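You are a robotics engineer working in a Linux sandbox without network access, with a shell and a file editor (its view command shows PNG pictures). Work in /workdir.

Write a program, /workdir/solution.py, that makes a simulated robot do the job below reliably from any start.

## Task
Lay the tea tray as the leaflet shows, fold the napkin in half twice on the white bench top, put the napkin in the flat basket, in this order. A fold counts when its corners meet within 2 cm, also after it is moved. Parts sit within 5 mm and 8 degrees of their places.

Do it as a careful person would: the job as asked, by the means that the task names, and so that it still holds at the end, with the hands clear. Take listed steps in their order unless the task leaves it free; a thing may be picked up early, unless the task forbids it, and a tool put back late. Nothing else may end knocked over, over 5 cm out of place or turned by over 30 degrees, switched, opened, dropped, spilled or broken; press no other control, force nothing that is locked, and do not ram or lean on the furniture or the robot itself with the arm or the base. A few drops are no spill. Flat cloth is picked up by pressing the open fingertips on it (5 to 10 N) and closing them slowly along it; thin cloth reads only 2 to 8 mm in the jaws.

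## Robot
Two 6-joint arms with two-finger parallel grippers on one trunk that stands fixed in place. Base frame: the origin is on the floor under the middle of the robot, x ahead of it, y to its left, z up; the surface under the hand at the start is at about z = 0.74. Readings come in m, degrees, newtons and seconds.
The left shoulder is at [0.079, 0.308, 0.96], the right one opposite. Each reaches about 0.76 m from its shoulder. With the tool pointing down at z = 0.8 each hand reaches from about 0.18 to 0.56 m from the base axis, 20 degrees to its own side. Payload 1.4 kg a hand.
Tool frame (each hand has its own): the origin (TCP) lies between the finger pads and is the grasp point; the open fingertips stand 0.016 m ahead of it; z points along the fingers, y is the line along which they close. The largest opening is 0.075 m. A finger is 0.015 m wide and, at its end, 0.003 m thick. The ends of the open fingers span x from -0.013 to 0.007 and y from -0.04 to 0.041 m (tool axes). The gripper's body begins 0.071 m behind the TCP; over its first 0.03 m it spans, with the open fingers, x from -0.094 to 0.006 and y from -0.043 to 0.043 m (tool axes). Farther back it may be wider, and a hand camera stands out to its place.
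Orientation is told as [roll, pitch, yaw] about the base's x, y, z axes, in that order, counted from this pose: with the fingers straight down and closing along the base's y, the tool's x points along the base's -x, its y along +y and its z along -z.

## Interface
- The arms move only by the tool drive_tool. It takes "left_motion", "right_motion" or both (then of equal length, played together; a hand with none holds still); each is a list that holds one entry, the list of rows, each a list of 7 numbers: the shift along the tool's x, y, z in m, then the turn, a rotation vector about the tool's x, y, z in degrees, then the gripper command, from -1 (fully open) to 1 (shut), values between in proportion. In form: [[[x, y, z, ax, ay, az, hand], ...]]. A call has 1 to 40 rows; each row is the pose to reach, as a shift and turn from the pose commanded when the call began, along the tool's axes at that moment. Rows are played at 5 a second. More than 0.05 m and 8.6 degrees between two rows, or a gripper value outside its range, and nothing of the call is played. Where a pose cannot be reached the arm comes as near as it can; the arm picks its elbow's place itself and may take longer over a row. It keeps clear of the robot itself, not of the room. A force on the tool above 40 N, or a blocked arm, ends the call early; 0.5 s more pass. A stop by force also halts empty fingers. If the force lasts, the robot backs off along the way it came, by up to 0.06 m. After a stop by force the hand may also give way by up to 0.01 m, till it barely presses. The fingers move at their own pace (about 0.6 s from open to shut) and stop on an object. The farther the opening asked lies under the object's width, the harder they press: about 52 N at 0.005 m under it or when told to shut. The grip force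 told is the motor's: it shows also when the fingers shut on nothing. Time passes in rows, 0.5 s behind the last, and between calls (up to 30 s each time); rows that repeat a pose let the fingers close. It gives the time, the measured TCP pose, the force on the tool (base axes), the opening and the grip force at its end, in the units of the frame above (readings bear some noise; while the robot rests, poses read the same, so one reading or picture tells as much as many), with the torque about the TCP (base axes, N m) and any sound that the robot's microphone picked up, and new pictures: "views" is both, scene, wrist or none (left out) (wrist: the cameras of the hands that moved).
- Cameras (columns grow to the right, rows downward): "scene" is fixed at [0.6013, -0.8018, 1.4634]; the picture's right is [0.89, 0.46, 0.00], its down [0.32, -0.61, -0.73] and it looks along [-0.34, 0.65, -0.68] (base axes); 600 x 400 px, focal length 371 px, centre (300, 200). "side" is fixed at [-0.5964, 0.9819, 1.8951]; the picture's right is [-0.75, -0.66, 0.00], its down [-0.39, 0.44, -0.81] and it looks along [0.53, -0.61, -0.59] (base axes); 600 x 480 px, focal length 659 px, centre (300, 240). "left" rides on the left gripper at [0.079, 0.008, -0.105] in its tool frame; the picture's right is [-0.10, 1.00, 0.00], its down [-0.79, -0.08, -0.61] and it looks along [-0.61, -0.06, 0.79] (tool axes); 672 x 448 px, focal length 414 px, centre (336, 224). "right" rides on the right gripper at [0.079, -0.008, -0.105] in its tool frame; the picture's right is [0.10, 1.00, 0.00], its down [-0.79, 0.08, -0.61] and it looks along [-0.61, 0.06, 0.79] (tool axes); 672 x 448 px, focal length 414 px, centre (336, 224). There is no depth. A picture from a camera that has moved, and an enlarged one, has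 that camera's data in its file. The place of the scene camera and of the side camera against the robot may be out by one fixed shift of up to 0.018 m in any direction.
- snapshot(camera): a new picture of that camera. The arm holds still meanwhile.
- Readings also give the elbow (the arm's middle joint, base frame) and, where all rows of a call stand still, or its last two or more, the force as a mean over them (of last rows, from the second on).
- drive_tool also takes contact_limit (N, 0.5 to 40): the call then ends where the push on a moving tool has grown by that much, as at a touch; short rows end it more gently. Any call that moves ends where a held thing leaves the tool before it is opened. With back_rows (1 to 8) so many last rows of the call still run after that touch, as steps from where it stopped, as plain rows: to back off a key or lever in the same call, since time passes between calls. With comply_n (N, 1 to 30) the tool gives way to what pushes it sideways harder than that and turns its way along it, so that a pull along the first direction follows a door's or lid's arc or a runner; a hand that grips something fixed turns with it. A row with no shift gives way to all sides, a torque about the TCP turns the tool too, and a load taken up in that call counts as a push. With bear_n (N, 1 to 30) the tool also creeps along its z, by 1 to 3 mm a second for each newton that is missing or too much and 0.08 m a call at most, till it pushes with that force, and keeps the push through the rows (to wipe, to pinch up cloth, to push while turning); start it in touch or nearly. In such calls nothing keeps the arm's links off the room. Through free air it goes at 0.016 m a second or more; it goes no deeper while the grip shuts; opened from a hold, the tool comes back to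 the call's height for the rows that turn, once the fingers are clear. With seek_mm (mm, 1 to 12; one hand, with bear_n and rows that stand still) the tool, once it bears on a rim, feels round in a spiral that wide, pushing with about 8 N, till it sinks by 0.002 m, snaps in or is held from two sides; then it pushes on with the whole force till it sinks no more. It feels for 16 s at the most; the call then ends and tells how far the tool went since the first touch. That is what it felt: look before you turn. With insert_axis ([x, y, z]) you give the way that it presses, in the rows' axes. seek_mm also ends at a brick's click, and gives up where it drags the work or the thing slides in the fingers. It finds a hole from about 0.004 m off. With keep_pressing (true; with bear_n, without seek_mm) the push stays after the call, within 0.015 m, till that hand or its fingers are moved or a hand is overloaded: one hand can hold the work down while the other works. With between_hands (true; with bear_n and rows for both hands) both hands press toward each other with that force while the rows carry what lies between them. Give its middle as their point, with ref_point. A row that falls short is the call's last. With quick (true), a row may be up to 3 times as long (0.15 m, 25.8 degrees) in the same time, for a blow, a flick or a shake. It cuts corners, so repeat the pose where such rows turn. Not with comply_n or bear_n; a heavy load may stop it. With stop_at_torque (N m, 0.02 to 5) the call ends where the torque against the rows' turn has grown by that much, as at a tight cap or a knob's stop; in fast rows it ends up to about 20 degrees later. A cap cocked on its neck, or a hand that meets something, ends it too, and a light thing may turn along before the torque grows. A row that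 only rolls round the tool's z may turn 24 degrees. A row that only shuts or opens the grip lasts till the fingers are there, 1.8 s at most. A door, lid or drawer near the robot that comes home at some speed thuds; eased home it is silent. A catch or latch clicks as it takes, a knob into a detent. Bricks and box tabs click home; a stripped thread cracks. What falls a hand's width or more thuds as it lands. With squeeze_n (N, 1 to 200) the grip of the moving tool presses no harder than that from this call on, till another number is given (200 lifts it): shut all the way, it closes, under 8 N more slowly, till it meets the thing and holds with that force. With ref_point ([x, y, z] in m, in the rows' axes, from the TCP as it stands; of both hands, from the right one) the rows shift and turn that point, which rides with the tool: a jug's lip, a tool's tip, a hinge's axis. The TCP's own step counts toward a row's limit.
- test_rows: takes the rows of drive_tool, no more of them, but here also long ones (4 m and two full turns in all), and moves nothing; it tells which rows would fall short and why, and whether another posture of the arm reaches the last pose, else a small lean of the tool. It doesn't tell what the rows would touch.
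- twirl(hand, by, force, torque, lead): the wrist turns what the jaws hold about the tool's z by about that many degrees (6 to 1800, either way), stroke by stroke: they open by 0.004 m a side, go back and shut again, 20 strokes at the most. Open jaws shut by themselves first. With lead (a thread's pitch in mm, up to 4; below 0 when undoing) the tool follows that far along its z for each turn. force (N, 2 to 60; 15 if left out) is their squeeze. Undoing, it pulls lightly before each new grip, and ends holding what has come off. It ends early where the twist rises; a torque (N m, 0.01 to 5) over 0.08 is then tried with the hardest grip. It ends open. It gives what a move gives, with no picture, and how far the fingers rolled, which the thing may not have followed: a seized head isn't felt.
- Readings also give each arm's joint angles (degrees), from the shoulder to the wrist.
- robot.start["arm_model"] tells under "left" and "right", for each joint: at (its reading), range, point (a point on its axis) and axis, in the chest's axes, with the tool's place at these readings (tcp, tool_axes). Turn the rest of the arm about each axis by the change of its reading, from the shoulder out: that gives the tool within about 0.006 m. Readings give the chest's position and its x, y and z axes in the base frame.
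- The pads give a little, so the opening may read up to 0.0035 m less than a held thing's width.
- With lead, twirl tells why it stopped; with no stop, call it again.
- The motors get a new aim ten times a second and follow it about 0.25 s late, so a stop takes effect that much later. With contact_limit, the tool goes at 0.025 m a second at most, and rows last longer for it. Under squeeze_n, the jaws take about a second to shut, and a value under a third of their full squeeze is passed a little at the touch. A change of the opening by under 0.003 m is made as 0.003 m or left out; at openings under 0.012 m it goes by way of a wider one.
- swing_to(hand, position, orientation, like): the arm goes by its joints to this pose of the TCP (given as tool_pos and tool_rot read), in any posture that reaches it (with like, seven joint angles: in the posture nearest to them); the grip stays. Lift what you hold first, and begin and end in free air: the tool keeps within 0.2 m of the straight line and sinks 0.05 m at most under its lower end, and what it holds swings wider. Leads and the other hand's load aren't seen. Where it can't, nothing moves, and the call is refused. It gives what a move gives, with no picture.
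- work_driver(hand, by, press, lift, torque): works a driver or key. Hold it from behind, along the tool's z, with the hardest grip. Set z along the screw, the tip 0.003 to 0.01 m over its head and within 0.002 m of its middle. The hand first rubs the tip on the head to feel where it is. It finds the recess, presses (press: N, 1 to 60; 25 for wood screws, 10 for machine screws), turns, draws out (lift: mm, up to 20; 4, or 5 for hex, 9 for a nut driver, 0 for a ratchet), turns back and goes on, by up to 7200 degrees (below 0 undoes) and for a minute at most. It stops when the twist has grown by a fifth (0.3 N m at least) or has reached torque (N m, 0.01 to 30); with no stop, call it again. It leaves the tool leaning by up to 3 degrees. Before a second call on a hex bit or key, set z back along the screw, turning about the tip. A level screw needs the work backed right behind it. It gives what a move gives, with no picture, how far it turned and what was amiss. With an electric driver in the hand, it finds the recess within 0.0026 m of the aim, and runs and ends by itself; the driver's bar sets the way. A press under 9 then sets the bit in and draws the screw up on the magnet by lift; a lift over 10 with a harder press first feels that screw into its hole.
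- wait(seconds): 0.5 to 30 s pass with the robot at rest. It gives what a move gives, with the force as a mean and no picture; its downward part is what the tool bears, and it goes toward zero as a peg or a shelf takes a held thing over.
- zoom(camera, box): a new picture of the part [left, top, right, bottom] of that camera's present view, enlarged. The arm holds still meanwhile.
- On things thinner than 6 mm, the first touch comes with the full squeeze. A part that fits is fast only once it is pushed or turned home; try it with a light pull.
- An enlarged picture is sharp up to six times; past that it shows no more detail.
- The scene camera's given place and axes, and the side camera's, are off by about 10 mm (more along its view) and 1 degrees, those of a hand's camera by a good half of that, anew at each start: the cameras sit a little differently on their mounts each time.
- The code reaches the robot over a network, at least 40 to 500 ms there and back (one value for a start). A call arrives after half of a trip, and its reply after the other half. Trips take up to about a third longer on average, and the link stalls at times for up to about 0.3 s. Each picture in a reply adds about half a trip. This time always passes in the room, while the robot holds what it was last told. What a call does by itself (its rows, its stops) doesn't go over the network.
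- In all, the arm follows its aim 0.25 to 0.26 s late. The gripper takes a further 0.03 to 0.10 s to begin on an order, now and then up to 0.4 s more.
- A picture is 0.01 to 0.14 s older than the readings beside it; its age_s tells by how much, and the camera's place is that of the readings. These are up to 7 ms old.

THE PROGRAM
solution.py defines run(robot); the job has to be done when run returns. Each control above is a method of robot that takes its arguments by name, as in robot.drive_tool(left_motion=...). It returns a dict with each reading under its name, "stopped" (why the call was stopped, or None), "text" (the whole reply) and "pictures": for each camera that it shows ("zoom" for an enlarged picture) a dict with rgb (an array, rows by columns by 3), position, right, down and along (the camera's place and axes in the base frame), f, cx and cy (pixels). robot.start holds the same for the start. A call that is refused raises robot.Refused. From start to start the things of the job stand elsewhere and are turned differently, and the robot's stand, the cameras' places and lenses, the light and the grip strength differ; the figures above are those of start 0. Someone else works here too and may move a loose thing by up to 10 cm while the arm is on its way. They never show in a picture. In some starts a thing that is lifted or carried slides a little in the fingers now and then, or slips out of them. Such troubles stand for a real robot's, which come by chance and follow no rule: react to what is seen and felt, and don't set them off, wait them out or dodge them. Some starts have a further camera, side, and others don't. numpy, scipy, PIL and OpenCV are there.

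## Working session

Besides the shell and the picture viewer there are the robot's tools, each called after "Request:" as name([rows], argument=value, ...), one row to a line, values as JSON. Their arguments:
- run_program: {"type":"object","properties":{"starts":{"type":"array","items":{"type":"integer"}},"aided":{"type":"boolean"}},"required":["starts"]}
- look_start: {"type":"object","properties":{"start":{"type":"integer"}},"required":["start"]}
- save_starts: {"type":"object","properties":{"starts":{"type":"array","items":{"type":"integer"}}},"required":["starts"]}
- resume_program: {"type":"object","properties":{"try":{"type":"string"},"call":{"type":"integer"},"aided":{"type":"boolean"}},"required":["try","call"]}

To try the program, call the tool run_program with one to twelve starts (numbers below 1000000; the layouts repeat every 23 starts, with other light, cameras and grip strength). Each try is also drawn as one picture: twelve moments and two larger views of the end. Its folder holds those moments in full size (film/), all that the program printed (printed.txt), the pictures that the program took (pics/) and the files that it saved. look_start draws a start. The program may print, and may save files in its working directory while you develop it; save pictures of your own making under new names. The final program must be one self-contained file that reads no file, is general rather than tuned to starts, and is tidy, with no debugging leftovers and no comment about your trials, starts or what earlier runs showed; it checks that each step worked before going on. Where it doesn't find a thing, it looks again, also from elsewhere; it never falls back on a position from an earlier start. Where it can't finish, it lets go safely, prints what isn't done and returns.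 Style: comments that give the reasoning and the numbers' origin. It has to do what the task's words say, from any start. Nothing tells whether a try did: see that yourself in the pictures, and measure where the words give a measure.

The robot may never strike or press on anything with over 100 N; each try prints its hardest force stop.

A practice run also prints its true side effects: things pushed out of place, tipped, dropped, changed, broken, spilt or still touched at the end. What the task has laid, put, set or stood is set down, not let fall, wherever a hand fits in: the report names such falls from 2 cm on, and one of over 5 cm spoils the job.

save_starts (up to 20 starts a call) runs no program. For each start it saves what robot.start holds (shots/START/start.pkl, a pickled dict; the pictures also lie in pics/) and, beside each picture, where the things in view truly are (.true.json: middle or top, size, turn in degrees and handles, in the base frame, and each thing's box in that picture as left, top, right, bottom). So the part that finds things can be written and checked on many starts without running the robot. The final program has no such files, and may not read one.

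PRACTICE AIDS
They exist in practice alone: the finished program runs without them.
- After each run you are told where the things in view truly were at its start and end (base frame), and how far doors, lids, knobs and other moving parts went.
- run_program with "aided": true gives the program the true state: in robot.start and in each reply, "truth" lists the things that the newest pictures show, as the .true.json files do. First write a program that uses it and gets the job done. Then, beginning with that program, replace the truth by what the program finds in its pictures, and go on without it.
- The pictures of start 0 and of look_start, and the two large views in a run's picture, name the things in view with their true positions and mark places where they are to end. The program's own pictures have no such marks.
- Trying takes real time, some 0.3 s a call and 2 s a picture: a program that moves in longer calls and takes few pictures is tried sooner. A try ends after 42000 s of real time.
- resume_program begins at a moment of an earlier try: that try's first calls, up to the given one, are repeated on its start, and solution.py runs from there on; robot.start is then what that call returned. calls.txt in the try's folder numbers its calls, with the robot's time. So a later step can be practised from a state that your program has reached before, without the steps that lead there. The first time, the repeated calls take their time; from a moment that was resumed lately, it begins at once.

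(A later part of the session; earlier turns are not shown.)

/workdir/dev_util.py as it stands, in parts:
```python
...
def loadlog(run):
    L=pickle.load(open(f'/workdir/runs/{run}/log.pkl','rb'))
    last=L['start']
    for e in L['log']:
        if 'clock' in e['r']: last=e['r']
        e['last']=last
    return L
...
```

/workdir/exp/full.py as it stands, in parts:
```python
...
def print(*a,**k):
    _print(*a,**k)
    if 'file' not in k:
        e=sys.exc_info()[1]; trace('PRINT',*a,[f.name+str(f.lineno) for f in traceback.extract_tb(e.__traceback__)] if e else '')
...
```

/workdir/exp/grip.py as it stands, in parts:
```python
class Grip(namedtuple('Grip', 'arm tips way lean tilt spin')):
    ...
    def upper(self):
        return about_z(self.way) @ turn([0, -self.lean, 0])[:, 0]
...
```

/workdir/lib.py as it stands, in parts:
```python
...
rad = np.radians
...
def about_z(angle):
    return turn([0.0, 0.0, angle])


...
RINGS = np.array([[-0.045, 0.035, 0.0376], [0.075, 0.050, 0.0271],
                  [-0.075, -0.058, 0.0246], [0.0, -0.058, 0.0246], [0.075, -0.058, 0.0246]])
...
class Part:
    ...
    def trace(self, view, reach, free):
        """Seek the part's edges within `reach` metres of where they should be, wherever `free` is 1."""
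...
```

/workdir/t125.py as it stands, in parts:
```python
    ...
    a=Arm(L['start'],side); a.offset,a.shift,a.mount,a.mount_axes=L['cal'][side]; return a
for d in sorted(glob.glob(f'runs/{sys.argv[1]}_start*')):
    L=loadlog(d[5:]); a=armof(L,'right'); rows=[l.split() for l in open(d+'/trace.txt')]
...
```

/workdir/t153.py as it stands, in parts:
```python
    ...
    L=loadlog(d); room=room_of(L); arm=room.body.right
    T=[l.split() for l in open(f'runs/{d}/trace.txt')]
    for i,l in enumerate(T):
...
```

Request:
run_program(starts=[299,300,301,304,306,310,311,312,313,315,318,319], aided=true)

```text
start 299: the program ran to its end; ended at 1038 s after 601 calls; force stops 0; side effects: none; picture: runs/051_start299/film.png
truly, at the start (base frame, m): tea tray middle [0.309, 0.223, 0.748], turned -93.0 degrees; clay teapot middle [0.52, 0.067, 0.773], turned 4.0 degrees; tea tin middle [0.429, 0.404, 0.774], turned 87.0 degrees; small cup middle [0.576, 0.263, 0.768], turned -158.0 degrees; small cup middle [0.442, -0.382, 0.768], turned 43.0 degrees; small cup middle [0.611, -0.466, 0.768], turned 127.0 degrees; tea strainer middle [0.559, -0.351, 0.758], turned 93.0 degrees; teapot lid middle [0.441, -0.494, 0.753], turned -67.0 degrees; napkin middle [0.384, -0.151, 0.74], its own corners [[0.229, 0.008, 0.742], [0.226, -0.295, 0.741], [0.53, -0.303, 0.741], [0.532, -0.001, 0.741]], 100% lying open; white bench top top [0.528, -0.15, 0.74], turned -90.0 degrees; napkin basket top [0.283, -0.45, 0.744], turned -91.0 degrees; flat basket middle [0.283, -0.45, 0.754], turned -91.0 degrees
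truly, at the end (base frame, m): tea tray middle [0.309, 0.223, 0.748], turned -94.0 degrees; clay teapot middle [0.362, 0.241, 0.781], turned -93.0 degrees; tea tin middle [0.354, 0.143, 0.782], turned -97.0 degrees; small cup middle [0.254, 0.3, 0.776], turned 158.0 degrees; small cup middle [0.252, 0.224, 0.776], turned 115.0 degrees; small cup middle [0.245, 0.15, 0.776], turned -149.0 degrees; tea strainer middle [0.348, 0.264, 0.798], turned -177.0 degrees; teapot lid middle [0.349, 0.264, 0.823], turned 39.0 degrees; napkin middle [0.283, -0.437, 0.748], its own corners [[0.349, -0.364, 0.746], [0.35, -0.37, 0.746], [0.351, -0.37, 0.745], [0.351, -0.377, 0.748]], 26% lying open; white bench top top [0.528, -0.15, 0.74], turned -90.0 degrees; napkin basket top [0.283, -0.45, 0.744], turned -91.0 degrees; flat basket middle [0.283, -0.45, 0.754], turned -91.0 degrees
Trying again: the right arm was stopped on its way.
Trying again: the place of the teapot is not where it was.
All done.

start 300: the program ran to its end; ended at 1475 s after 777 calls; force stops 0; side effects: none; picture: runs/051_start300/film.png
truly, at the start (base frame, m): tea tray middle [0.345, 0.298, 0.748], turned -93.0 degrees; clay teapot middle [0.593, 0.207, 0.773], turned 25.0 degrees; tea tin middle [0.512, 0.382, 0.774], turned 99.0 degrees; small cup middle [0.633, 0.383, 0.768], turned 104.0 degrees; small cup middle [0.631, -0.231, 0.768], turned -139.0 degrees; small cup middle [0.553, -0.384, 0.768], turned 89.0 degrees; tea strainer middle [0.588, -0.475, 0.758], turned 165.0 degrees; teapot lid middle [0.518, -0.262, 0.753], turned 106.0 degrees; napkin middle [0.434, -0.051, 0.74], its own corners [[0.279, 0.108, 0.742], [0.276, -0.195, 0.741], [0.58, -0.203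, 0.741], [0.582, 0.099, 0.741]], 100% lying open; white bench top top [0.578, -0.05, 0.74], turned -90.0 degrees; napkin basket top [0.339, -0.38, 0.744], turned -94.0 degrees; flat basket middle [0.339, -0.38, 0.754], turned -94.0 degrees
truly, at the end (base frame, m): tea tray middle [0.344, 0.299, 0.748], turned -93.0 degrees; clay teapot middle [0.391, 0.319, 0.781], turned -94.0 degrees; tea tin middle [0.39, 0.222, 0.782], turned -91.0 degrees; small cup middle [0.291, 0.376, 0.776], turned 118.0 degrees; small cup middle [0.287, 0.302, 0.776], turned -124.0 degrees; small cup middle [0.283, 0.229, 0.776], turned 150.0 degrees; tea strainer middle [0.38, 0.342, 0.798], turned -99.0 degrees; teapot lid middle [0.381, 0.341, 0.823], turned 114.0 degrees; napkin middle [0.333, -0.367, 0.747], its own corners [[0.403, -0.297, 0.746], [0.406, -0.301, 0.746], [0.408, -0.301, 0.745], [0.403, -0.311, 0.747]], 27% lying open; white bench top top [0.578, -0.05, 0.74], turned -90.0 degrees; napkin basket top [0.339, -0.38, 0.744], turned -94.0 degrees; flat basket middle [0.339, -0.38, 0.754], turned -94.0 degrees
Trying again: the teapot is not where it was.
Trying again: the place of the strainer is not where it was.
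Trying again: the tin is not where it was.
Trying again: the place of the cup is not where it was.
Trying again: the place of the teapot is not where it was.
All done.

start 301: the program ran to its end; ended at 1265 s after 632 calls; force stops 0; side effects: none; picture: runs/051_start301/film.png
truly, at the start (base frame, m): tea tray middle [0.367, 0.387, 0.748], turned -87.0 degrees; clay teapot middle [0.578, 0.322, 0.773], turned 0.0 degrees; tea tin middle [0.76, 0.353, 0.774], turned -31.0 degrees; small cup middle [0.649, 0.528, 0.768], turned -75.0 degrees; small cup middle [0.676, -0.341, 0.768], turned -127.0 degrees; small cup middle [0.637, -0.237, 0.768], turned 156.0 degrees; tea strainer middle [0.546, -0.172, 0.758], turned -99.0 degrees; teapot lid middle [0.554, -0.351, 0.753], turned -85.0 degrees; napkin middle [0.452, 0.05, 0.74], its own corners [[0.287, 0.199, 0.742], [0.303, -0.103, 0.741], [0.607, -0.093, 0.741], [0.591, 0.209, 0.741]], 100% lying open; white bench top top [0.578, 0.05, 0.74], turned -90.0 degrees; napkin basket top [0.354, -0.275, 0.744], turned -99.0 degrees; flat basket middle [0.354, -0.275, 0.754], turned -99.0 degrees
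truly, at the end (base frame, m): tea tray middle [0.367, 0.387, 0.748], turned -87.0 degrees; clay teapot middle [0.414, 0.41, 0.781], turned -86.0 degrees; tea tin middle [0.419, 0.315, 0.782], turned -87.0 degrees; small cup middle [0.304, 0.458, 0.776], turned -109.0 degrees; small cup middle [0.311, 0.309, 0.776], turned -61.0 degrees; small cup middle [0.307, 0.385, 0.776], turned 171.0 degrees; tea strainer middle [0.398, 0.431, 0.798], turned -89.0 degrees; teapot lid middle [0.397, 0.43, 0.823], turned -84.0 degrees; napkin middle [0.351, -0.264, 0.748], its own corners [[0.418, -0.191, 0.746], [0.42, -0.199, 0.746], [0.423, -0.202, 0.745], [0.422, -0.205, 0.753]], 26% lying open; white bench top top [0.578, 0.05, 0.74], turned -90.0 degrees; napkin basket top [0.354, -0.274, 0.744], turned -99.0 degrees; flat basket middle [0.354, -0.274, 0.754], turned -99.0 degrees
All done.

start 304: the program ran to its end; ended at 1119 s after 631 calls; force stops 0; side effects: none; picture: runs/051_start304/film.png
truly, at the start (base frame, m): tea tray middle [0.364, 0.256, 0.748], turned -90.0 degrees; clay teapot middle [0.583, 0.172, 0.773], turned -7.0 degrees; tea tin middle [0.538, 0.395, 0.774], turned 117.0 degrees; small cup middle [0.668, 0.318, 0.768], turned 26.0 degrees; small cup middle [0.634, -0.22, 0.768], turned -149.0 degrees; small cup middle [0.557, -0.437, 0.768], turned -141.0 degrees; tea strainer middle [0.518, -0.24, 0.758], turned -92.0 degrees; teapot lid middle [0.67, -0.517, 0.753], turned 146.0 degrees; napkin middle [0.426, -0.054, 0.74], its own corners [[0.26, 0.093, 0.742], [0.279, -0.208, 0.741], [0.582, -0.196, 0.741], [0.564, 0.106, 0.741]], 100% lying open; white bench top top [0.578, -0.05, 0.74], turned -90.0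 degrees; napkin basket top [0.352, -0.35, 0.744], turned -102.0 degrees; flat basket middle [0.352, -0.35, 0.754], turned -102.0 degrees
truly, at the end (base frame, m): tea tray middle [0.364, 0.256, 0.748], turned -90.0 degrees; clay teapot middle [0.415, 0.278, 0.781], turned -90.0 degrees; tea tin middle [0.413, 0.18, 0.782], turned -93.0 degrees; small cup middle [0.305, 0.331, 0.776], turned 42.0 degrees; small cup middle [0.308, 0.257, 0.776], turned -119.0 degrees; small cup middle [0.304, 0.18, 0.776], turned -66.0 degrees; tea strainer middle [0.401, 0.301, 0.798], turned -62.0 degrees; teapot lid middle [0.401, 0.302, 0.823], turned -94.0 degrees; napkin middle [0.346, -0.34, 0.748], its own corners [[0.431, -0.295, 0.746], [0.432, -0.306, 0.746], [0.437, -0.306, 0.745], [0.428, -0.295, 0.747]], 27% lying open; white bench top top [0.578, -0.05, 0.74], turned -90.0 degrees; napkin basket top [0.352, -0.35, 0.744], turned -102.0 degrees; flat basket middle [0.352, -0.35, 0.754], turned -102.0 degrees
Trying again: the teapot is not in its place.
All done.

start 306: the program ran to its end; ended at 1041 s after 506 calls; force stops 0; side effects: none; picture: runs/051_start306/film.png
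truly, at the start (base frame, m): tea tray middle [0.285, 0.219, 0.748], turned -83.0 degrees; clay teapot middle [0.581, 0.09, 0.773], turned 3.0 degrees; tea tin middle [0.554, 0.269, 0.774], turned 26.0 degrees; small cup middle [0.462, 0.212, 0.768], turned 149.0 degrees; small cup middle [0.452, -0.649, 0.768], turned 112.0 degrees; small cup middle [0.61, -0.319, 0.768], turned -65.0 degrees; tea strainer middle [0.559, -0.519, 0.758], turned -27.0 degrees; teapot lid middle [0.538, -0.427, 0.753], turned 160.0 degrees; napkin middle [0.355, -0.15, 0.74], its own corners [[0.205, 0.014, 0.742], [0.192, -0.288, 0.741], [0.495, -0.308, 0.741], [0.509, -0.006, 0.741]], 100% lying open; white bench top top [0.528, -0.15, 0.74], turned -90.0 degrees; napkin basket top [0.291, -0.42, 0.744], turned -90.0 degrees; flat basket middle [0.291, -0.42, 0.754], turned -90.0 degrees
truly, at the end (base frame, m): tea tray middle [0.285, 0.219, 0.748], turned -83.0 degrees; clay teapot middle [0.328, 0.249, 0.781], turned -81.0 degrees; tea tin middle [0.345, 0.151, 0.782], turned -85.0 degrees; small cup middle [0.218, 0.286, 0.776], turned 133.0 degrees; small cup middle [0.237, 0.139, 0.776], turned -128.0 degrees; small cup middle [0.228, 0.212, 0.776], turned 30.0 degrees; tea strainer middle [0.31, 0.268, 0.798], turned 63.0 degrees; teapot lid middle [0.309, 0.269, 0.823], turned 161.0 degrees; napkin middle [0.398, -0.14, 0.742], its own corners [[0.432, 0.029, 0.741], [0.499, -0.267, 0.741], [0.502, -0.269, 0.742], [0.427, 0.024, 0.742]], 54% lying open; white bench top top [0.528, -0.15, 0.74], turned -90.0 degrees; napkin basket top [0.291, -0.42, 0.744], turned -90.0 degrees; flat basket middle [0.291, -0.42, 0.754], turned -90.0 degrees
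Trying again: the strainer is not where it was.
Trying again: the cup is not where it was.
Trying again: the right hand has not got hold of the napkin.
Trying again: the right hand has not got hold of the napkin.
Trying again: the right hand has not got hold of the napkin.
Trying again: the right hand has not got hold of the napkin.
Giving up: four attempts did not do it.
Not done: folding the napkin twice, putting the napkin in the basket, evening the corners of the napkin.

start 310: the program ran to its end; ended at 1399 s after 674 calls; force stops 0; side effects: none; picture: runs/051_start310/film.png
truly, at the start (base frame, m): tea tray middle [0.373, 0.486, 0.748], turned 86.0 degrees; clay teapot middle [0.55, 0.246, 0.773], turned -9.0 degrees; tea tin middle [0.592, 0.383, 0.774], turned -148.0 degrees; small cup middle [0.625, 0.484, 0.768], turned -12.0 degrees; small cup middle [0.697, -0.273, 0.768], turned 96.0 degrees; small cup middle [0.554, -0.358, 0.768], turned 58.0 degrees; tea strainer middle [0.546, -0.449, 0.758], turned 82.0 degrees; teapot lid middle [0.456, -0.282, 0.753], turned -28.0 degrees; napkin middle [0.384, -0.001, 0.74], its own corners [[0.229, 0.158, 0.742], [0.226, -0.145, 0.741], [0.53, -0.153, 0.741], [0.532, 0.149, 0.741]], 100% lying open; white bench top top [0.528, 0.0, 0.74], turned -90.0 degrees; napkin basket top [0.283, -0.289, 0.744], turned -91.0 degrees; flat basket middle [0.283, -0.289, 0.754], turned -91.0 degrees
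truly, at the end (base frame, m): tea tray middle [0.373, 0.486, 0.748], turned 86.0 degrees; clay teapot middle [0.322, 0.466, 0.781], turned 86.0 degrees; tea tin middle [0.329, 0.564, 0.782], turned 87.0 degrees; small cup middle [0.437, 0.558, 0.776], turned -43.0 degrees; small cup middle [0.431, 0.483, 0.776], turned 143.0 degrees; small cup middle [0.425, 0.408, 0.776], turned 56.0 degrees; tea strainer middle [0.335, 0.444, 0.798], turned 109.0 degrees; teapot lid middle [0.335, 0.444, 0.823], turned 32.0 degrees; napkin middle [0.269, -0.289, 0.748], its own corners [[0.33, -0.214, 0.745], [0.331, -0.222, 0.745], [0.326, -0.221, 0.745], [0.322, -0.222, 0.748]], 26% lying open; white bench top top [0.528, 0.0, 0.74], turned -90.0 degrees; napkin basket top [0.283, -0.289, 0.744], turned -91.0 degrees; flat basket middle [0.283, -0.289, 0.754], turned -91.0 degrees
All done.

start 311: the program ran to its end; ended at 1039 s after 581 calls; force stops 0; side effects: none; picture: runs/051_start311/film.png
truly, at the start (base frame, m): tea tray middle [0.365, 0.238, 0.748], turned -81.0 degrees; clay teapot middle [0.57, 0.172, 0.773], turned 180.0 degrees; tea tin middle [0.597, 0.432, 0.774], turned -125.0 degrees; small cup middle [0.55, 0.331, 0.768], turned -114.0 degrees; small cup middle [0.576, -0.349, 0.768], turned -113.0 degrees; small cup middle [0.656, -0.444, 0.768], turned 93.0 degrees; tea strainer middle [0.517, -0.475, 0.758], turned -150.0 degrees; teapot lid middle [0.565, -0.259, 0.753], turned 2.0 degrees; napkin middle [0.369, -0.112, 0.74], its own corners [[0.206, 0.038, 0.742], [0.219, -0.264, 0.741], [0.523, -0.256, 0.741], [0.509, 0.046, 0.741]], 100% lying open; white bench top top [0.528, -0.1, 0.74], turned -90.0 degrees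; napkin basket top [0.294, -0.393, 0.744], turned -85.0 degrees; flat basket middle [0.294, -0.393, 0.754], turned -85.0 degrees
truly, at the end (base frame, m): tea tray middle [0.365, 0.238, 0.748], turned -81.0 degrees; clay teapot middle [0.411, 0.269, 0.781], turned -82.0 degrees; tea tin middle [0.426, 0.171, 0.782], turned -80.0 degrees; small cup middle [0.297, 0.304, 0.776], turned -114.0 degrees; small cup middle [0.308, 0.231, 0.776], turned -122.0 degrees; small cup middle [0.318, 0.155, 0.776], turned 151.0 degrees; tea strainer middle [0.393, 0.289, 0.798], turned -122.0 degrees; teapot lid middle [0.394, 0.289, 0.823], turned 29.0 degrees; napkin middle [0.284, -0.392, 0.749], its own corners [[0.366, -0.325, 0.747], [0.36, -0.326, 0.746], [0.362, -0.326, 0.745], [0.357, -0.333, 0.748]], 27% lying open; white bench top top [0.528, -0.1, 0.74], turned -90.0 degrees; napkin basket top [0.294, -0.393, 0.744], turned -85.0 degrees; flat basket middle [0.294, -0.393, 0.754], turned -85.0 degrees
Trying again: the right arm was stopped on its way.
All done.

start 312: the program ran to its end; ended at 982 s after 602 calls; force stops 0; side effects: none; picture: runs/051_start312/film.png
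truly, at the start (base frame, m): tea tray middle [0.285, 0.334, 0.748], turned -90.0 degrees; clay teapot middle [0.498, 0.224, 0.773], turned 4.0 degrees; tea tin middle [0.527, 0.441, 0.774], turned -97.0 degrees; small cup middle [0.546, 0.371, 0.768], turned -89.0 degrees; small cup middle [0.686, -0.429, 0.768], turned 159.0 degrees; small cup middle [0.523, -0.35, 0.768], turned 60.0 degrees; tea strainer middle [0.575, -0.151, 0.758], turned 57.0 degrees; teapot lid middle [0.462, -0.488, 0.753], turned -173.0 degrees; napkin middle [0.371, -0.015, 0.74], its own corners [[0.213, 0.141, 0.742], [0.216, -0.162, 0.741], [0.52, -0.165, 0.741], [0.517, 0.138, 0.741]], 100% lying open; white bench top top [0.528, 0.0, 0.74], turned -90.0 degrees; napkin basket top [0.294, -0.296, 0.744], turned -89.0 degrees; flat basket middle [0.294, -0.296, 0.754], turned -89.0 degrees
truly, at the end (base frame, m): tea tray middle [0.285, 0.334, 0.748], turned -90.0 degrees; clay teapot middle [0.332, 0.357, 0.781], turned -90.0 degrees; tea tin middle [0.335, 0.257, 0.782], turned -92.0 degrees; small cup middle [0.225, 0.407, 0.776], turned -89.0 degrees; small cup middle [0.228, 0.259, 0.776], turned -109.0 degrees; small cup middle [0.226, 0.334, 0.776], turned 110.0 degrees; tea strainer middle [0.317, 0.379, 0.798], turned 116.0 degrees; teapot lid middle [0.318, 0.379, 0.823], turned -113.0 degrees; napkin middle [0.28, -0.28, 0.747], its own corners [[0.359, -0.212, 0.746], [0.36, -0.212, 0.745], [0.36, -0.214, 0.745], [0.35, -0.22, 0.748]], 26% lying open; white bench top top [0.528, 0.0, 0.74], turned -90.0 degrees; napkin basket top [0.294, -0.296, 0.744], turned -89.0 degrees; flat basket middle [0.294, -0.296, 0.754], turned -89.0 degrees
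All done.

start 313: the program ran to its end; ended at 992 s after 563 calls; force stops 0; side effects: none; picture: runs/051_start313/film.png
truly, at the start (base frame, m): tea tray middle [0.327, 0.254, 0.748], turned -98.0 degrees; clay teapot middle [0.534, 0.193, 0.773], turned -96.0 degrees; tea tin middle [0.606, 0.333, 0.774], turned -168.0 degrees; small cup middle [0.394, 0.486, 0.768], turned 21.0 degrees; small cup middle [0.506, -0.361, 0.768], turned -55.0 degrees; small cup middle [0.464, -0.528, 0.768], turned -45.0 degrees; tea strainer middle [0.67, -0.364, 0.758], turned -23.0 degrees; teapot lid middle [0.582, -0.125, 0.753], turned 14.0 degrees; napkin middle [0.363, -0.049, 0.74], its own corners [[0.215, 0.117, 0.742], [0.198, -0.185, 0.741], [0.501, -0.208, 0.741], [0.518, 0.094, 0.741]], 100% lying open; white bench top top [0.528, -0.05, 0.74], turned -90.0 degrees; napkin basket top [0.325, -0.329, 0.744], turned -83.0 degrees; flat basket middle [0.325, -0.329, 0.754], turned -83.0 degrees; leaflet middle [0.761, -0.023, 0.873], turned -88.0 degrees
truly, at the end (base frame, m): tea tray middle [0.327, 0.254, 0.748], turned -98.0 degrees; clay teapot middle [0.38, 0.271, 0.781], turned -97.0 degrees; tea tin middle [0.367, 0.174, 0.782], turned -98.0 degrees; small cup middle [0.278, 0.336, 0.776], turned 36.0 degrees; small cup middle [0.268, 0.263, 0.776], turned -9.0 degrees; small cup middle [0.257, 0.187, 0.779], turned 29.0 degrees; tea strainer middle [0.371, 0.293, 0.798], turned 38.0 degrees; teapot lid middle [0.371, 0.293, 0.823], turned 75.0 degrees; napkin middle [0.324, -0.314, 0.747], its own corners [[0.381, -0.228, 0.746], [0.379, -0.237, 0.746], [0.378, -0.24, 0.745], [0.383, -0.242, 0.75]], 27% lying open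; white bench top top [0.528, -0.05, 0.74], turned -90.0 degrees; napkin basket top [0.325, -0.329, 0.744], turned -83.0 degrees; flat basket middle [0.325, -0.329, 0.754], turned -83.0 degrees
Trying again: the right arm does not reach that far.
All done.

start 315: the program ran to its end; ended at 1269 s after 560 calls; force stops 0; side effects: none; picture: runs/051_start315/film.png
truly, at the start (base frame, m): tea tray middle [0.301, 0.243, 0.748], turned -93.0 degrees; clay teapot middle [0.504, 0.232, 0.773], turned -14.0 degrees; tea tin middle [0.486, 0.484, 0.774], turned 78.0 degrees; small cup middle [0.471, 0.403, 0.768], turned 0.0 degrees; small cup middle [0.513, -0.262, 0.768], turned -95.0 degrees; small cup middle [0.579, -0.177, 0.768], turned 157.0 degrees; tea strainer middle [0.474, -0.385, 0.758], turned -111.0 degrees; teapot lid middle [0.582, -0.354, 0.753], turned 156.0 degrees; napkin middle [0.384, -0.051, 0.74], its own corners [[0.229, 0.108, 0.742], [0.226, -0.195, 0.741], [0.53, -0.203, 0.741], [0.532, 0.099, 0.741]], 100% lying open; white bench top top [0.528, -0.05, 0.74], turned -90.0 degrees; napkin basket top [0.287, -0.361, 0.744], turned -91.0 degrees; flat basket middle [0.287, -0.361, 0.754], turned -91.0 degrees
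truly, at the end (base frame, m): tea tray middle [0.301, 0.243, 0.748], turned -93.0 degrees; clay teapot middle [0.354, 0.263, 0.781], turned -92.0 degrees; tea tin middle [0.347, 0.166, 0.782], turned -95.0 degrees; small cup middle [0.247, 0.322, 0.776], turned 0.0 degrees; small cup middle [0.238, 0.171, 0.776], turned -80.0 degrees; small cup middle [0.244, 0.247, 0.776], turned -174.0 degrees; tea strainer middle [0.343, 0.285, 0.798], turned -4.0 degrees; teapot lid middle [0.343, 0.286, 0.823], turned 142.0 degrees; napkin middle [0.276, -0.346, 0.748], its own corners [[0.35, -0.282, 0.746], [0.349, -0.286, 0.745], [0.347, -0.282, 0.745], [0.35, -0.294, 0.747]], 26% lying open; white bench top top [0.528, -0.05, 0.74], turned -90.0 degrees; napkin basket top [0.287, -0.36, 0.744], turned -91.0 degrees; flat basket middle [0.287, -0.36, 0.754], turned -91.0 degrees
Trying again: the place of the teapot is not where it was.
All done.

start 318: the program ran to its end; ended at 1057 s after 602 calls; force stops 0; side effects: none; picture: runs/051_start318/film.png
truly, at the start (base frame, m): tea tray middle [0.363, 0.283, 0.748], turned -90.0 degrees; clay teapot middle [0.565, 0.188, 0.773], turned 3.0 degrees; tea tin middle [0.764, 0.268, 0.774], turned -118.0 degrees; small cup middle [0.487, 0.484, 0.768], turned 100.0 degrees; small cup middle [0.535, -0.304, 0.768], turned -117.0 degrees; small cup middle [0.53, -0.396, 0.768], turned -152.0 degrees; tea strainer middle [0.714, -0.318, 0.758], turned -98.0 degrees; teapot lid middle [0.741, -0.41, 0.753], turned -84.0 degrees; napkin middle [0.45, -0.064, 0.74], its own corners [[0.304, 0.103, 0.742], [0.284, -0.198, 0.741], [0.587, -0.225, 0.741], [0.607, 0.077, 0.741]], 100% lying open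; white bench top top [0.578, -0.05, 0.74], turned -90.0 degrees; napkin basket top [0.342, -0.336, 0.744], turned -84.0 degrees; flat basket middle [0.342, -0.336, 0.754], turned -84.0 degrees
truly, at the end (base frame, m): tea tray middle [0.363, 0.283, 0.748], turned -90.0 degrees; clay teapot middle [0.411, 0.307, 0.781], turned -91.0 degrees; tea tin middle [0.415, 0.207, 0.782], turned -90.0 degrees; small cup middle [0.304, 0.359, 0.776], turned 145.0 degrees; small cup middle [0.306, 0.284, 0.776], turned -119.0 degrees; small cup middle [0.304, 0.209, 0.776], turned -93.0 degrees; tea strainer middle [0.397, 0.331, 0.798], turned -14.0 degrees; teapot lid middle [0.397, 0.332, 0.823], turned -9.0 degrees; napkin middle [0.335, -0.335, 0.748], its own corners [[0.4, -0.263, 0.746], [0.403, -0.268, 0.746], [0.404, -0.265, 0.745], [0.402, -0.275, 0.751]], 26% lying open; white bench top top [0.578, -0.05, 0.74], turned -90.0 degrees; napkin basket top [0.342, -0.336, 0.744], turned -84.0 degrees; flat basket middle [0.342, -0.336, 0.754], turned -84.0 degrees
Trying again: the right arm does not reach that far.
All done.

start 319: the program ran to its end; ended at 1154 s after 576 calls; force stops 0; side effects: none; picture: runs/051_start319/film.png
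truly, at the start (base frame, m): tea tray middle [0.319, 0.146, 0.748], turned -95.0 degrees; clay teapot middle [0.534, 0.163, 0.773], turned 176.0 degrees; tea tin middle [0.436, 0.324, 0.774], turned -13.0 degrees; small cup middle [0.615, 0.332, 0.768], turned -129.0 degrees; small cup middle [0.578, -0.316, 0.768], turned 22.0 degrees; small cup middle [0.478, -0.533, 0.768], turned 161.0 degrees; tea strainer middle [0.479, -0.415, 0.758], turned -75.0 degrees; teapot lid middle [0.579, -0.586, 0.753], turned -72.0 degrees; napkin middle [0.457, -0.143, 0.74], its own corners [[0.295, 0.008, 0.742], [0.306, -0.293, 0.741], [0.608, -0.289, 0.741], [0.599, 0.012, 0.741]], 100% lying open; white bench top top [0.528, -0.15, 0.74], turned -90.0 degrees; napkin basket top [0.32, -0.442, 0.744], turned -91.0 degrees; flat basket middle [0.32, -0.442, 0.754], turned -91.0 degrees
truly, at the end (base frame, m): tea tray middle [0.319, 0.146, 0.748], turned -95.0 degrees; clay teapot middle [0.369, 0.166, 0.781], turned -95.0 degrees; tea tin middle [0.363, 0.067, 0.782], turned -94.0 degrees; small cup middle [0.267, 0.228, 0.776], turned -174.0 degrees; small cup middle [0.261, 0.151, 0.776], turned 82.0 degrees; small cup middle [0.253, 0.075, 0.776], turned 177.0 degrees; tea strainer middle [0.358, 0.19, 0.798], turned -8.0 degrees; teapot lid middle [0.359, 0.189, 0.823], turned 3.0 degrees; napkin middle [0.31, -0.433, 0.75], its own corners [[0.377, -0.347, 0.773], [0.388, -0.368, 0.746], [0.39, -0.375, 0.745], [0.381, -0.388, 0.75]], 29% lying open; white bench top top [0.528, -0.15, 0.74], turned -90.0 degrees; napkin basket top [0.32, -0.442, 0.744], turned -91.0 degrees; flat basket middle [0.32, -0.442, 0.754], turned -91.0 degrees
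Trying again: the teapot is not where it was.
Trying again: no clear way for the strainer.
Trying again: the corners of the napkin are not to be seen.
Trying again: the corners of the napkin are not to be seen.
Trying again: the corners of the napkin are not to be seen.
Giving up: the corners of the napkin are not seen to meet.
Not done: evening the corners of the napkin.
```

```bash
cd /workdir && cat > t155.py <<'E'
import sys,glob,re
# t155.py RUN [starts] : napkin summary
for d in sorted(glob.glob(f'runs/{sys.argv[1]}_start*')):
    if sys.argv[2:] and d.split('start')[1] not in sys.argv[2:]: continue
    out=[]
    for l in open(d+'/trace.txt'):
        w=l.split()
        if len(w)<2: continue
        if w[1]=='corners': out.append(f"{w[2]}{w[3]}{w[5]}m{w[-1]}")
        elif w[1]=='tuck': out.append('T'+'/'.join(w[2:]))
        elif w[1]=='no': out.append('NOTUCK')
        elif w[1] in('laid','lower','packet'): out.append('\n    '+w[1].upper())
        elif w[1]=='in': out.append('\n    IN')
        elif w[1]=='gripped': out.append('g'+w[-1])
        elif w[1]=='basket': out.append('END m'+w[w.index('MAX')+1])
        elif w[1]=='PRINT' and out: out.append('<'+' '.join(w[2:]).split('[')[0][:60]+'>')
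    print(d[5:],*out)
E
python3 t155.py 051
```

```text
051_start299 
    LAID +1+1r[-2,0]m3 -1+1l[7,2]m5 
    LOWER -1-1r[7,4]m0 -1+1r[16,2]m14 T17/4/0 -1+1r[9,0]m11 -1-1r[6,6]m0 
    PACKET g3.1 
    IN -1-1r[13,0]m0 T10/8/-10 -1-1r[8,-2]m0 -1+1r[17,0]m16 T10/8/0 -1+1r[16,-2]m14 T3/15/0 -1+1r[13,-2]m13 -1-1r[7,4]m0 <All done.> END m13
051_start300 
    LAID +1+1r[-4,0]m4 -1+1l[7,0]m5 
    LOWER -1-1r[6,4]m0 -1+1l[14,4]m12 T26/4/10 -1+1l[6,2]m9 -1-1r[6,4]m0 
    PACKET g2.5 
    IN -1-1r[20,0]m0 T10/8/0 -1-1r[11,-4]m0 -1+1r[10,4]m14 <All done.> END m14
051_start301 
    LAID +1+1r[-2,0]m5 -1+1l[7,0]m5 
    LOWER -1-1l[2,4]m0 -1+1l[9,8]m18 
    PACKET g2.3 
    IN -1-1r[10,8]m0 T49/4/0 -1-1r[6,2]m0 -1+1r[24,2]m24 T15/4/0 -1+1r[15,-4]m15 T0/18/0 -1+1r[14,-6]m16 T0/18/0 -1+1r[15,-6]m16 T0/18/0 -1+1r[11,-12]m16 -1-1r[3,6]m0 <All done.> END m16
051_start304 
    LAID +1+1r[-4,2]m4 -1+1l[7,0]m6 
    LOWER -1-1r[9,8]m0 -1+1l[13,4]m11 T27/4/0 -1+1l[6,-2]m8 -1-1r[11,8]m0 T46/4/0 -1-1r[4,-2]m0 -1+1l[4,2]m9 
    PACKET g2.5 
    IN -1-1r[21,-12]m0 T0/18/0 -1-1r[11,-12]m0 T0/18/0 -1-1r[-1,-2]m0 -1+1r[-7,-2]m14 <All done.> END m14
051_start306 
    LAID +1+1r[-4,2]m3 -1+1l[6,2]m6 <Trying again: the right hand has not got hold of the napkin.> <Trying again: the right hand has not got hold of the napkin.> <Trying again: the right hand has not got hold of the napkin.> <Trying again: the right hand has not got hold of the napkin.> <Giving up: four attempts did not do it. > <Not done: folding the napkin twice, putting the napkin in th> END m306
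051_start310 
    LAID +1+1r[-4,2]m3 -1+1r[6,2]m7 
    LOWER -1-1r[16,34]m0 T60/4/0 -1-1r[14,30]m0 T60/4/0 -1-1r[13,22]m0 T60/4/0 -1-1r[12,16]m0 T60/4/0 -1-1r[14,18]m0 -1+1l[9,28]m37 T60/4/0 -1+1l[1,-2]m30 -1-1r[12,16]m0 
    PACKET g2.3 
    IN -1-1r[10,-2]m0 -1+1r[16,10]m20 T42/4/0 -1+1r[9,2]m11 -1-1r[10,-4]m0 <All done.> END m11
051_start311 
    LAID +1+1r[-4,0]m5 -1+1l[7,2]m7 
    LOWER -1-1r[4,18]m0 T60/4/0 -1-1r[1,8]m0 -1+1r[7,4]m14 
    PACKET g2.4 
    IN -1-1r[13,-2]m0 T1/17/-20 -1-1r[11,0]m0 -1+1r[10,6]m12 <All done.> END m12
051_start312 
    LAID +1+1r[-5,2]m4 -1+1l[6,2]m6 
    LOWER -1-1l[16,6]m0 T31/4/0 -1-1l[8,2]m0 -1+1l[10,6]m9 
    PACKET g2.6 
    IN -1-1r[26,-6]m0 T0/18/-10 -1-1r[18,-4]m0 T0/18/-10 -1-1r[10,-6]m0 -1+1r[9,8]m13 <All done.> END m13
051_start313 
    LAID +1+1r[-2,0]m4 -1+1l[7,2]m6 
    LOWER -1-1r[-5,2]m0 -1+1r[12,10]m15 T50/4/0 -1+1r[11,0]m20 -1-1r[-4,2]m0 
    PACKET g2.6 
    IN -1-1r[12,18]m0 T60/4/10 -1-1r[8,10]m0 -1+1r[22,0]m23 T10/8/0 -1+1r[19,-4]m19 T0/18/0 -1+1r[19,-4]m18 T0/18/0 -1+1r[14,-6]m14 -1-1r[4,12]m0 <All done.> END m14
051_start315 
    LAID +1+1r[-3,2]m5 -1+1r[6,2]m5 
    LOWER -1-1r[5,10]m0 -1+1r[15,4]m15 T25/4/10 -1+1r[1,2]m12 -1-1r[6,10]m0 
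    PACKET g4.1 
    IN -1-1r[23,4]m0 T20/16/-10 -1-1r[14,0]m0 T10/8/-10 -1-1r[5,-4]m0 -1+1r[11,0]m12 <All done.> END m12
051_start318 
    LAID +1+1r[-4,0]m5 -1+1l[6,2]m4 
    LOWER -1-1r[5,14]m0 T60/28/-20 -1-1r[1,4]m0 -1+1r[13,6]m13 T35/4/0 -1+1r[7,0]m11 -1-1r[2,4]m0 
    PACKET g2.3 
    IN -1-1r[20,4]m0 T21/4/0 -1-1r[9,-4]m0 -1+1r[13,-4]m15 T0/18/0 -1+1r[11,-4]m13 -1-1r[9,-2]m0 <All done.> END m13
051_start319 
    LAID +1+1r[-4,0]m3 -1+1r[6,2]m6 
    LOWER -1-1r[-6,0]m0 -1+1r[1,0]m38 
    PACKET g1.6 
    IN <Trying again: the corners of the napkin are not to be seen. > <Trying again: the corners of the napkin are not to be seen. > <Trying again: the corners of the napkin are not to be seen. > <Giving up: the corners of the napkin are not seen to meet. > <Not done: evening the corners of the napkin.> END m47
```

```bash
cd /workdir && for d in runs/051_start*; do echo "$d: $(sed -n '/FINAL/,/===== fold/p' $d/trace.txt | grep 'CHECK\|PRINT\|HOP\|LANDMARK' | cut -d' ' -f2- | cut -c1-75 | tr '\n' '|' | cut -c1-700)"; done; ls *.py | grep -v '^t[0-9]'; grep -l "ring" t1[0-4]*.py | tail
```

```text
runs/051_start299: CHECK teapot 0.64 [8.4,-5.5,-2.8] 0.0 0.2|HOP teapot left True 0.7 [0.345,0.265,0.748] [(-4, 0), (-4, 0)]|PRINT Trying again: the place of the teapot is not where it was. ['bring194|LANDMARK unseen|CHECK teapot 0.65 [-0.8,-3.9,2.4] 0.0 0.3|CHECK tin 0.93 [0.8,-1.7,-1.6] 0.0 5.0|CHECK cup 0.85 [0.5,-1.2,0.2] 0.0 0.0|CHECK cup 0.89 [1.8,-1.9,1.7] 0.0 0.0|
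runs/051_start300: CHECK teapot 0.66 [1.9,-5.2,-2.2] 0.0 6.3|HOP teapot left True 0.7 [0.383,0.341,0.748] [(18, 0), (12, 0)]|PRINT Trying again: the place of the teapot is not where it was. ['bring194|LANDMARK unseen|CHECK teapot 0.65 [1.7,-3.4,1.5] 0.0 8.1|HOP teapot left True 0.7 [0.383,0.341,0.748] [(20, 0), (12, 0)]|CHECK teapot 0.73 [-2.8,-2.1,-2.2] 0.0 1.1|CHECK tin 0.95 [-0.1,0.5,-1.7] 0.0 1.1|CHECK cup 0.83 [1.1,-0.6,1.3] 0.0 0.0|CHECK cup 0.9 [1.6,0.5,0.6] 0.0 0.0|
runs/051_start301: CHECK teapot 0.62 [-0.4,-3.6,1.2] 0.0 0.7|CHECK tin 0.92 [-0.4,-0.4,-2.6] 0.0 0.1|CHECK cup 0.8 [1.,-0.6,0.7] 0.0 0.0|CHECK cup 0.9 [-0.8,0.8,0.9] 0.0 0.0|
runs/051_start304: CHECK teapot 0.38|PRINT Trying again: the teapot is not in its place. ['bring1933', 'sits_rig|LANDMARK unseen|CHECK teapot 0.62 [3.7,-1.1,6.5] 0.0 1.0|CHECK tin 0.92 [0.1,-1.6,-1.2] 0.0 4.8|CHECK cup 0.92 [-0.6,-0.1,0.8] 0.0 0.0|CHECK cup 0.9 [3.9,2.,-0.5] 0.0 0.0|
runs/051_start306: CHECK teapot 0.61 [-0.7,-3.1,-2.5] 0.0 1.2|CHECK tin 0.61 [0.1,0.4,-1.3] 0.0 4.7|CHECK cup 0.76 [2.2,0.3,1.] 0.0 0.0|CHECK cup 0.75 [1.6,-1.1,0.1] 0.0 0.0|
runs/051_start310: CHECK teapot 0.62 [-0.9,-0.3,1.7] 0.0 0.7|CHECK tin 0.87 [1.7,-0.7,0.8] 0.0 0.1|CHECK cup 0.91 [2.8,2.5,-1.4] 0.0 0.0|CHECK cup 0.94 [0.7,1.7,1.3] 0.0 0.0|
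runs/051_start311: CHECK teapot 0.46 [-0.6,-0.5,3.] 0.0 0.9|CHECK tin 0.96 [1.3,-0.3,-1.5] 0.0 1.1|CHECK cup 0.88 [2.8,0.4,0.3] 0.0 0.0|CHECK cup 0.82 [2.3,1.1,0.9] 0.0 0.0|
runs/051_start312: CHECK teapot 0.66 [0.1,-2.6,-3.5] 0.0 0.3|CHECK tin 0.96 [1.,-1.6,-1.4] 0.0 2.7|CHECK cup 0.66 [-2.4,-5.9,1.3] 0.0 0.0|HOP cup left True 1.6 [0.226,0.41,0.748] [(44, 0), (44, 0)]|CHECK cup 0.46 [1.2,-0.8,0.7] 0.0 0.0|CHECK cup 0.79 [-0.2,0.7,2.4] 0.0 0.0|
runs/051_start313: CHECK teapot 0.66 [1.6,-0.7,5.5] 0.0 0.3|CHECK tin 0.88 [1.8,0.3,-1.6] 0.0 4.6|CHECK cup 0.86 [1.4,-1.2,0.7] 0.0 0.0|CHECK cup 0.86 [0.4,0.9,1.4] 0.0 0.0|
runs/051_start315: CHECK teapot 0.51 [-1.8,-6.2,-0.7] 0.0 1.5|HOP teapot left True 0.7 [0.338,0.287,0.748] [(-5, 0), (-3, 0)]|PRINT Trying again: the place of the teapot is not where it was. ['bring194|LANDMARK unseen|CHECK teapot 0.58 [0.6,-1.4,4.9] 0.0 0.9|CHECK tin 0.97 [0.4,-0.4,-1.8] 0.0 3.1|CHECK cup 0.83 [1.,0.1,0.8] 0.0 0.0|CHECK cup 0.86 [1.7,0.8,0.7] 0.0 0.0|
runs/051_start318: CHECK teapot 0.58 [-1.6,-2.5,-1.8] 0.0 2.3|CHECK tin 0.79 [-1.8,0.5,0.6] 0.0 3.1|CHECK cup 0.87 [-0.5,1.4,1.7] 0.0 0.0|CHECK cup 0.86 [1.9,0.6,1.2] 0.0 0.0|
runs/051_start319: CHECK teapot 0.64 [-1.2,-0.8,-0.3] 0.0 1.2|CHECK tin 0.97 [1.4,-1.7,-2.1] 0.0 0.5|CHECK cup 0.85 [0.8,1.1,1.3] 0.0 0.0|CHECK cup 0.81 [0.9,-1.1,0.8] 0.0 0.0|
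cal1.py
cal2.py
cal3.py
cal4.py
chk.py
crop.py
dev_util.py
dry.py
e1.py
e2.py
e3.py
fake.py
fing.py
fr.py
lay.py
lib.py
off.py
rp.py
seq.py
sh.py
show.py
shp.py
shpfit.py
shut.py
solution.py
stops.py
sub.py
sv.py
vw.py
t10.py
t114.py
```

```bash
cd /workdir && cat t114.py | head -40; grep -n "RINGS" -A3 src/35_calibrate.py | head -24; cat runs/051_start313/printed.txt | tail -5; python3 - <<'E'
from off import *
L=loadlog('051_start313')
for e in L['log'][::-1]:
    t=[t for t in e['r'].get('truth',[]) if 'cup' in t['name'] or 'tray' in t['name'] or 'tin' in t['name']]
    if len(t)>=5: print(e['n'],t); break
E
```

```text
from rp import *
import glob,re
rows=[]
for d in sorted(glob.glob('runs/04[24]_start*')):
    try: L=loadlog(d[5:])
    except Exception: continue
    ns=[(int(m[1]),m[2]) for m in(re.match(r'(\d+) look (\w+)',l) for l in open(d+'/trace.txt')) if m]
    E={e['n']:e for e in L['log']}
    for n,kind in ns:
        e=E[n]; s=e['args'].get('camera')
        if not s or e['last'][s+'_joint angles'][3]>(70 if L['cal'][s][1][0]>.012 else 46): continue
        room,view,e=situation(L,n); a=view.arm
        P=[p for p in trueparts(e['r']['truth']) if p.kind.name==kind and p.place[2]<.745]
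        if not P: continue
        p=min(P,key=lambda p:np.linalg.norm(view.pixels(p.middle)-[336,140]))
        found=search_parts(p.kind,view,p.place-.075,p.place+.075,BENCH)+[p.fitted(view,standing(p.kind,.012,.004),reach=.012)]
        f=max(found,key=lambda f:f.score); rad_=flat(a.bearing(p.place)[0])
        pts=a.true_chain(view.q)[2]; ax=a.chain(view.q+a.offset)[3][1]; w=pts[3]-(pts[1]-a.shift); w0=pts[3]-pts[1]
        perp=lambda w:np.linalg.norm(w-ax*(ax@w))
        rows.append((round(perp(w)*1e3),round(perp(w0)*1e3),d[-3:],n,s[0],round(np.degrees(view.q[2])),round(a.shift@rad_*1e3),round((f.place-p.place)@rad_*1e3),round(f.score,1)))
for r in sorted(rows): print(*r)
for q in(14,22,31,44,55,62): 
    pts=a.chain(rad([0,40,q,60,90,0]))[2]; w=pts[3]-pts[1]; print(q,round(np.hypot(w[0],w[2])*1e3,1))
12:RINGS = np.array([[-0.045, 0.035, 0.0376], [0.075, 0.050, 0.0271],
13-                  [-0.075, -0.058, 0.0246], [0.0, -0.058, 0.0246], [0.075, -0.058, 0.0246]])
14-RING_LEVEL = BENCH + 0.012
15-TRAY_FLOOR, TRAY_RIM = BENCH + 0.008, BENCH + 0.016
--
122:    misses = np.linalg.norm(points[..., None, :2] - RINGS[:, :2], axis=-1) - RINGS[:, 2]
123-    return np.take_along_axis(misses, abs(misses).argmin(axis=-1)[..., None], -1)[..., 0]
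124-
125-
--
131:        return at_height(self.place + self.axes @ [*RINGS[index, :2], 0], TRAY_FLOOR)
132-
133-    @classmethod
134-    def search(cls, view, yaws=range(0, 360, 5)):
--
162:        rings = np.repeat(RINGS, 48, axis=0)
163-        outward = np.tile(np.c_[np.cos(angles), np.sin(angles), 0 * angles], (5, 1))
164-        middles = rings * [1, 1, 0] + outward * rings[:, 2:]
165-        steps = np.arange(-reach, reach + 1e-6, 0.0003)
Trying again: the right arm does not reach that far.
All done.
563 [{'name': 'tea tray', 'centre': [0.327, 0.254, 0.748], 'size': [0.24, 0.2, 0.016], 'yaw': -98.0, 'tilt': 0, 'foot_top_z': [0.74, 0.756]}, {'name': 'tea tin', 'centre': [0.367, 0.174, 0.782], 'size': [0.045, 0.045, 0.069], 'yaw': -98.0, 'tilt': 0, 'foot_top_z': [0.748, 0.817]}, {'name': 'small cup', 'centre': [0.278, 0.336, 0.776], 'size': [0.056, 0.055, 0.056], 'yaw': 36.0, 'tilt': 0, 'foot_top_z': [0.748, 0.804]}, {'name': 'small cup', 'centre': [0.268, 0.263, 0.776], 'size': [0.056, 0.055, 0.056], 'yaw': -9.0, 'tilt': 0, 'foot_top_z': [0.748, 0.804]}, {'name': 'small cup', 'centre': [0.257, 0.187, 0.779], 'size': [0.056, 0.055, 0.056], 'yaw': 29.0, 'tilt': 9, 'foot_top_z': [0.746, 0.811]}]
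```

```bash
cd /workdir && cat > t156.py <<'E'
from off import *
import sys
# t156.py RUN : parts against their places by the last truth
for d in sorted(glob.glob(f'runs/{sys.argv[1]}_start*')):
    L=loadlog(d[5:]); last={}
    for e in L['log']:
        T=e['r'].get('truth',[]); cups=[t for t in T if 'cup' in t['name']]
        for t in T: last[t['name']]=t
        if len(cups)==3: last['cups']=cups
    tr=last['tea tray']; A=about_z(rad(tr['yaw'])); loc=lambda t:((np.array(t['centre'])-tr['centre'])@A)[:2]
    def foot(t): return loc(t)
    o=[f"pot {((loc(last['tea strainer'])-RINGS[0,:2])*1e3).round()} {last['clay teapot']['yaw']-tr['yaw']:.0f} t{last['clay teapot']['tilt']}",
       f"str t{last['tea strainer']['tilt']} lid {((loc(last['teapot lid'])-loc(last['tea strainer']))*1e3).round()} t{last['teapot lid']['tilt']}",
       f"tin {((loc(last['tea tin'])-RINGS[1,:2])*1e3).round()} {last['tea tin']['yaw']-tr['yaw']:.0f} t{last['tea tin']['tilt']}"]
    for c in last['cups']:
        m=min((loc(c)-r[:2] for r in RINGS[2:]),key=np.linalg.norm); o.append(f"{(m*1e3).round()} t{c['tilt']}")
    print(d[-3:],*o,sep=' | ')
E
python3 t156.py 051; python3 t156.py 047; ls runs/051_start313; grep -n "HOP cup" -A16 runs/051_start313/trace.txt | tail -22 | cut -c1-140
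```

```text
299 | pot [1. 1.] 1 t0 | str t0 lid [-0.  1.] t0 | tin [2. 0.] -3 t0 | [ 2. -2.] t0 | [3. 1.] t0 | [ 2. -1.] t0
300 | pot [ 0. -1.] -1 t0 | str t0 lid [1. 1.] t0 | tin [-1. -0.] 2 t0 | [1. 1.] t0 | [-0.  1.] t0 | [-2.  1.] t0
301 | pot [ 3. -2.] 1 t0 | str t0 lid [ 1. -1.] t0 | tin [-0. -2.] 0 t0 | [ 1. -1.] t0 | [-0. -2.] t0 | [-1. -2.] t0
304 | pot [0. 2.] 0 t0 | str t0 lid [-1.  0.] t0 | tin [ 1. -1.] -3 t0 | [-0. -1.] t0 | [-1.  2.] t0 | [ 1. -2.] t0
306 | pot [-1. -4.] 2 t0 | str t0 lid [-1. -1.] t0 | tin [-0.  1.] -2 t0 | [ 0. -0.] t0 | [-1.  1.] t0 | [0. 1.] t0
310 | pot [ 0. -0.] 0 t0 | str t0 lid [0. 0.] t0 | tin [-0. -1.] 1 t0 | [ 1. -1.] t0 | [ 1. -0.] t0 | [1. 1.] t0
311 | pot [-1.  1.] -1 t0 | str t0 lid [0. 1.] t0 | tin [ 1. -0.] 1 t0 | [-1.  1.] t0 | [-2.  1.] t0 | [-0. -1.] t0
312 | pot [ 0. -3.] 0 t0 | str t0 lid [0. 1.] t0 | tin [2. 0.] -2 t0 | [ 2. -2.] t0 | [0. 1.] t0 | [-0. -1.] t0
313 | pot [0. 3.] 1 t0 | str t0 lid [0. 0.] t0 | tin [-1.  1.] 0 t0 | [ 1. -2.] t0 | [-1. -2.] t0 | [ 1. -2.] t9
315 | pot [1. 5.] 1 t0 | str t0 lid [-1. -0.] t0 | tin [-1. -0.] -2 t0 | [-1. -0.] t0 | [ 0. -1.] t0 | [-1.  1.] t0
318 | pot [-3. -1.] -1 t0 | str t0 lid [-1.  0.] t0 | tin [1. 2.] 0 t0 | [-1. -1.] t0 | [-1.  1.] t0 | [-1. -1.] t0
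319 | pot [-2.  0.] 0 t0 | str t0 lid [1. 1.] t0 | tin [-0.  1.] 1 t0 | [-2. -1.] t0 | [ 0. -0.] t0 | [ 1. -2.] t0
211 | pot [1. 2.] 0 t0 | str t0 lid [-1. -0.] t0 | tin [-2.  1.] -1 t0 | [-1. -1.] t0 | [-0. -3.] t0 | [ 0. -0.] t0
236 | pot [ 2. -5.] 0 t0 | str t0 lid [ 0. -1.] t0 | tin [2. 1.] 1 t0 | [0. 2.] t0 | [1. 2.] t0 | [ 1. -1.] t0
239 | pot [1. 3.] 358 t0 | str t0 lid [ 0. -1.] t0 | tin [-0.  2.] 0 t0 | [-2. -1.] t0 | [2. 1.] t0 | [ 1. -1.] t0
245 | pot [-2.  3.] 0 t0 | str t0 lid [-1. -0.] t0 | tin [-1. -1.] 2 t0 | [ 1. -1.] t0 | [-2. -1.] t0 | [-2. -1.] t0
247 | pot [-1.  3.] 0 t0 | str t0 lid [-2.  0.] t0 | tin [-2. -0.] 0 t0 | [-2.  0.] t0 | [-2. -1.] t0 | [-2. -1.] t0
248 | pot [-2. -1.] 0 t0 | str t0 lid [0. 1.] t0 | tin [1. 1.] -1 t0 | [ 1. -3.] t0 | [-2. -0.] t0 | [-1.  0.] t0
251 | pot [-1.  0.] 1 t0 | str t0 lid [-1.  1.] t0 | tin [-1. -1.] -1 t0 | [-0. -2.] t0 | [-1. -2.] t0 | [-0. -2.] t0
252 | pot [1. 0.] 1 t0 | str t0 lid [1. 1.] t0 | tin [-0. -0.] -3 t0 | [2. 0.] t0 | [-0. -1.] t0 | [-0.  1.] t0
254 | pot [-5. -0.] 1 t0 | str t0 lid [-1. -0.] t0 | tin [-1.  0.] -1 t0 | [-0. -0.] t0 | [-2.  1.] t0 | [ 0. -1.] t0
256 | pot [1. 1.] 98 t0 | str t0 lid [-1.  1.] t0 | tin [1. 0.] -3 t0 | [-0.  1.] t0 | [2. 3.] t0 | [0. 3.] t0
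261 | pot [ 3. -1.] -1 t0 | str t0 lid [ 1. -0.] t0 | tin [-1.  1.] 1 t0 | [-1.  3.] t0 | [-0. -0.] t0 | [-1. -1.] t0
263 | pot [1. 0.] 1 t0 | str t0 lid [0. 0.] t0 | tin [-1.  0.] 1 t0 | [-0.  1.] t0 | [ 0. -0.] t0 | [-1.  0.] t0
calls.txt
film
film.png
log.pkl
pics
printed.txt
solution.py
trace.txt
113-310 ring [1.1,-1.5,0.7] 
114-314 before [-1.9,0.3,8.9]
115-318 down [1.1,-0.2,0.7] [-2.1,-1.,2.2]
116-321 ring [1.9,-2.4,0.6] 
117-321 CHECK cup 0.86 [-0.5,-0.4,-0.2] 0.0 0.0
118:321 HOP cup right True 1.8 [0.26,0.186,0.748] [(-15, 16), (60, 16)]
119-324 look cup 0.74 [-1.,2.4,-3.7]
120-328 look cup 0.63 [-0.6,-2.8,2.3]
121-331 grip cup 0.0534 [1.3,-0.4,0.7]
122-334 load 0.87 [-1.6,-0.2,1.1] [-0.7,-0.,0.]
123-336 load 0.94 [-0.9,-0.1,0.5] [-0.1,-0.1,0.]
124-336 ring [-1.6,5.7,-0.5] 
125-341 load 0.88 [-0.6,0.1,0.2] [0.1,-0.3,0.]
126-341 ring [-4.5,1.9,11.5] 
127-345 before [-0.3,-1.7,8.2]
128-347 down [0.1,0.2,2.2] [1.,1.5,1.5]
129-350 ring [-2.5,2.2,3.8] 
130-350 CHECK cup 0.73 [2.,2.6,0.7] 0.0 0.0
131-350 FINAL
132-353 ring [2.5,1.7,-5.] bare
133-353 CHECK teapot 0.66 [1.6,-0.7,5.5] 0.0 0.3
134-355 ring [-0.3,-2.2,3.8] 
```

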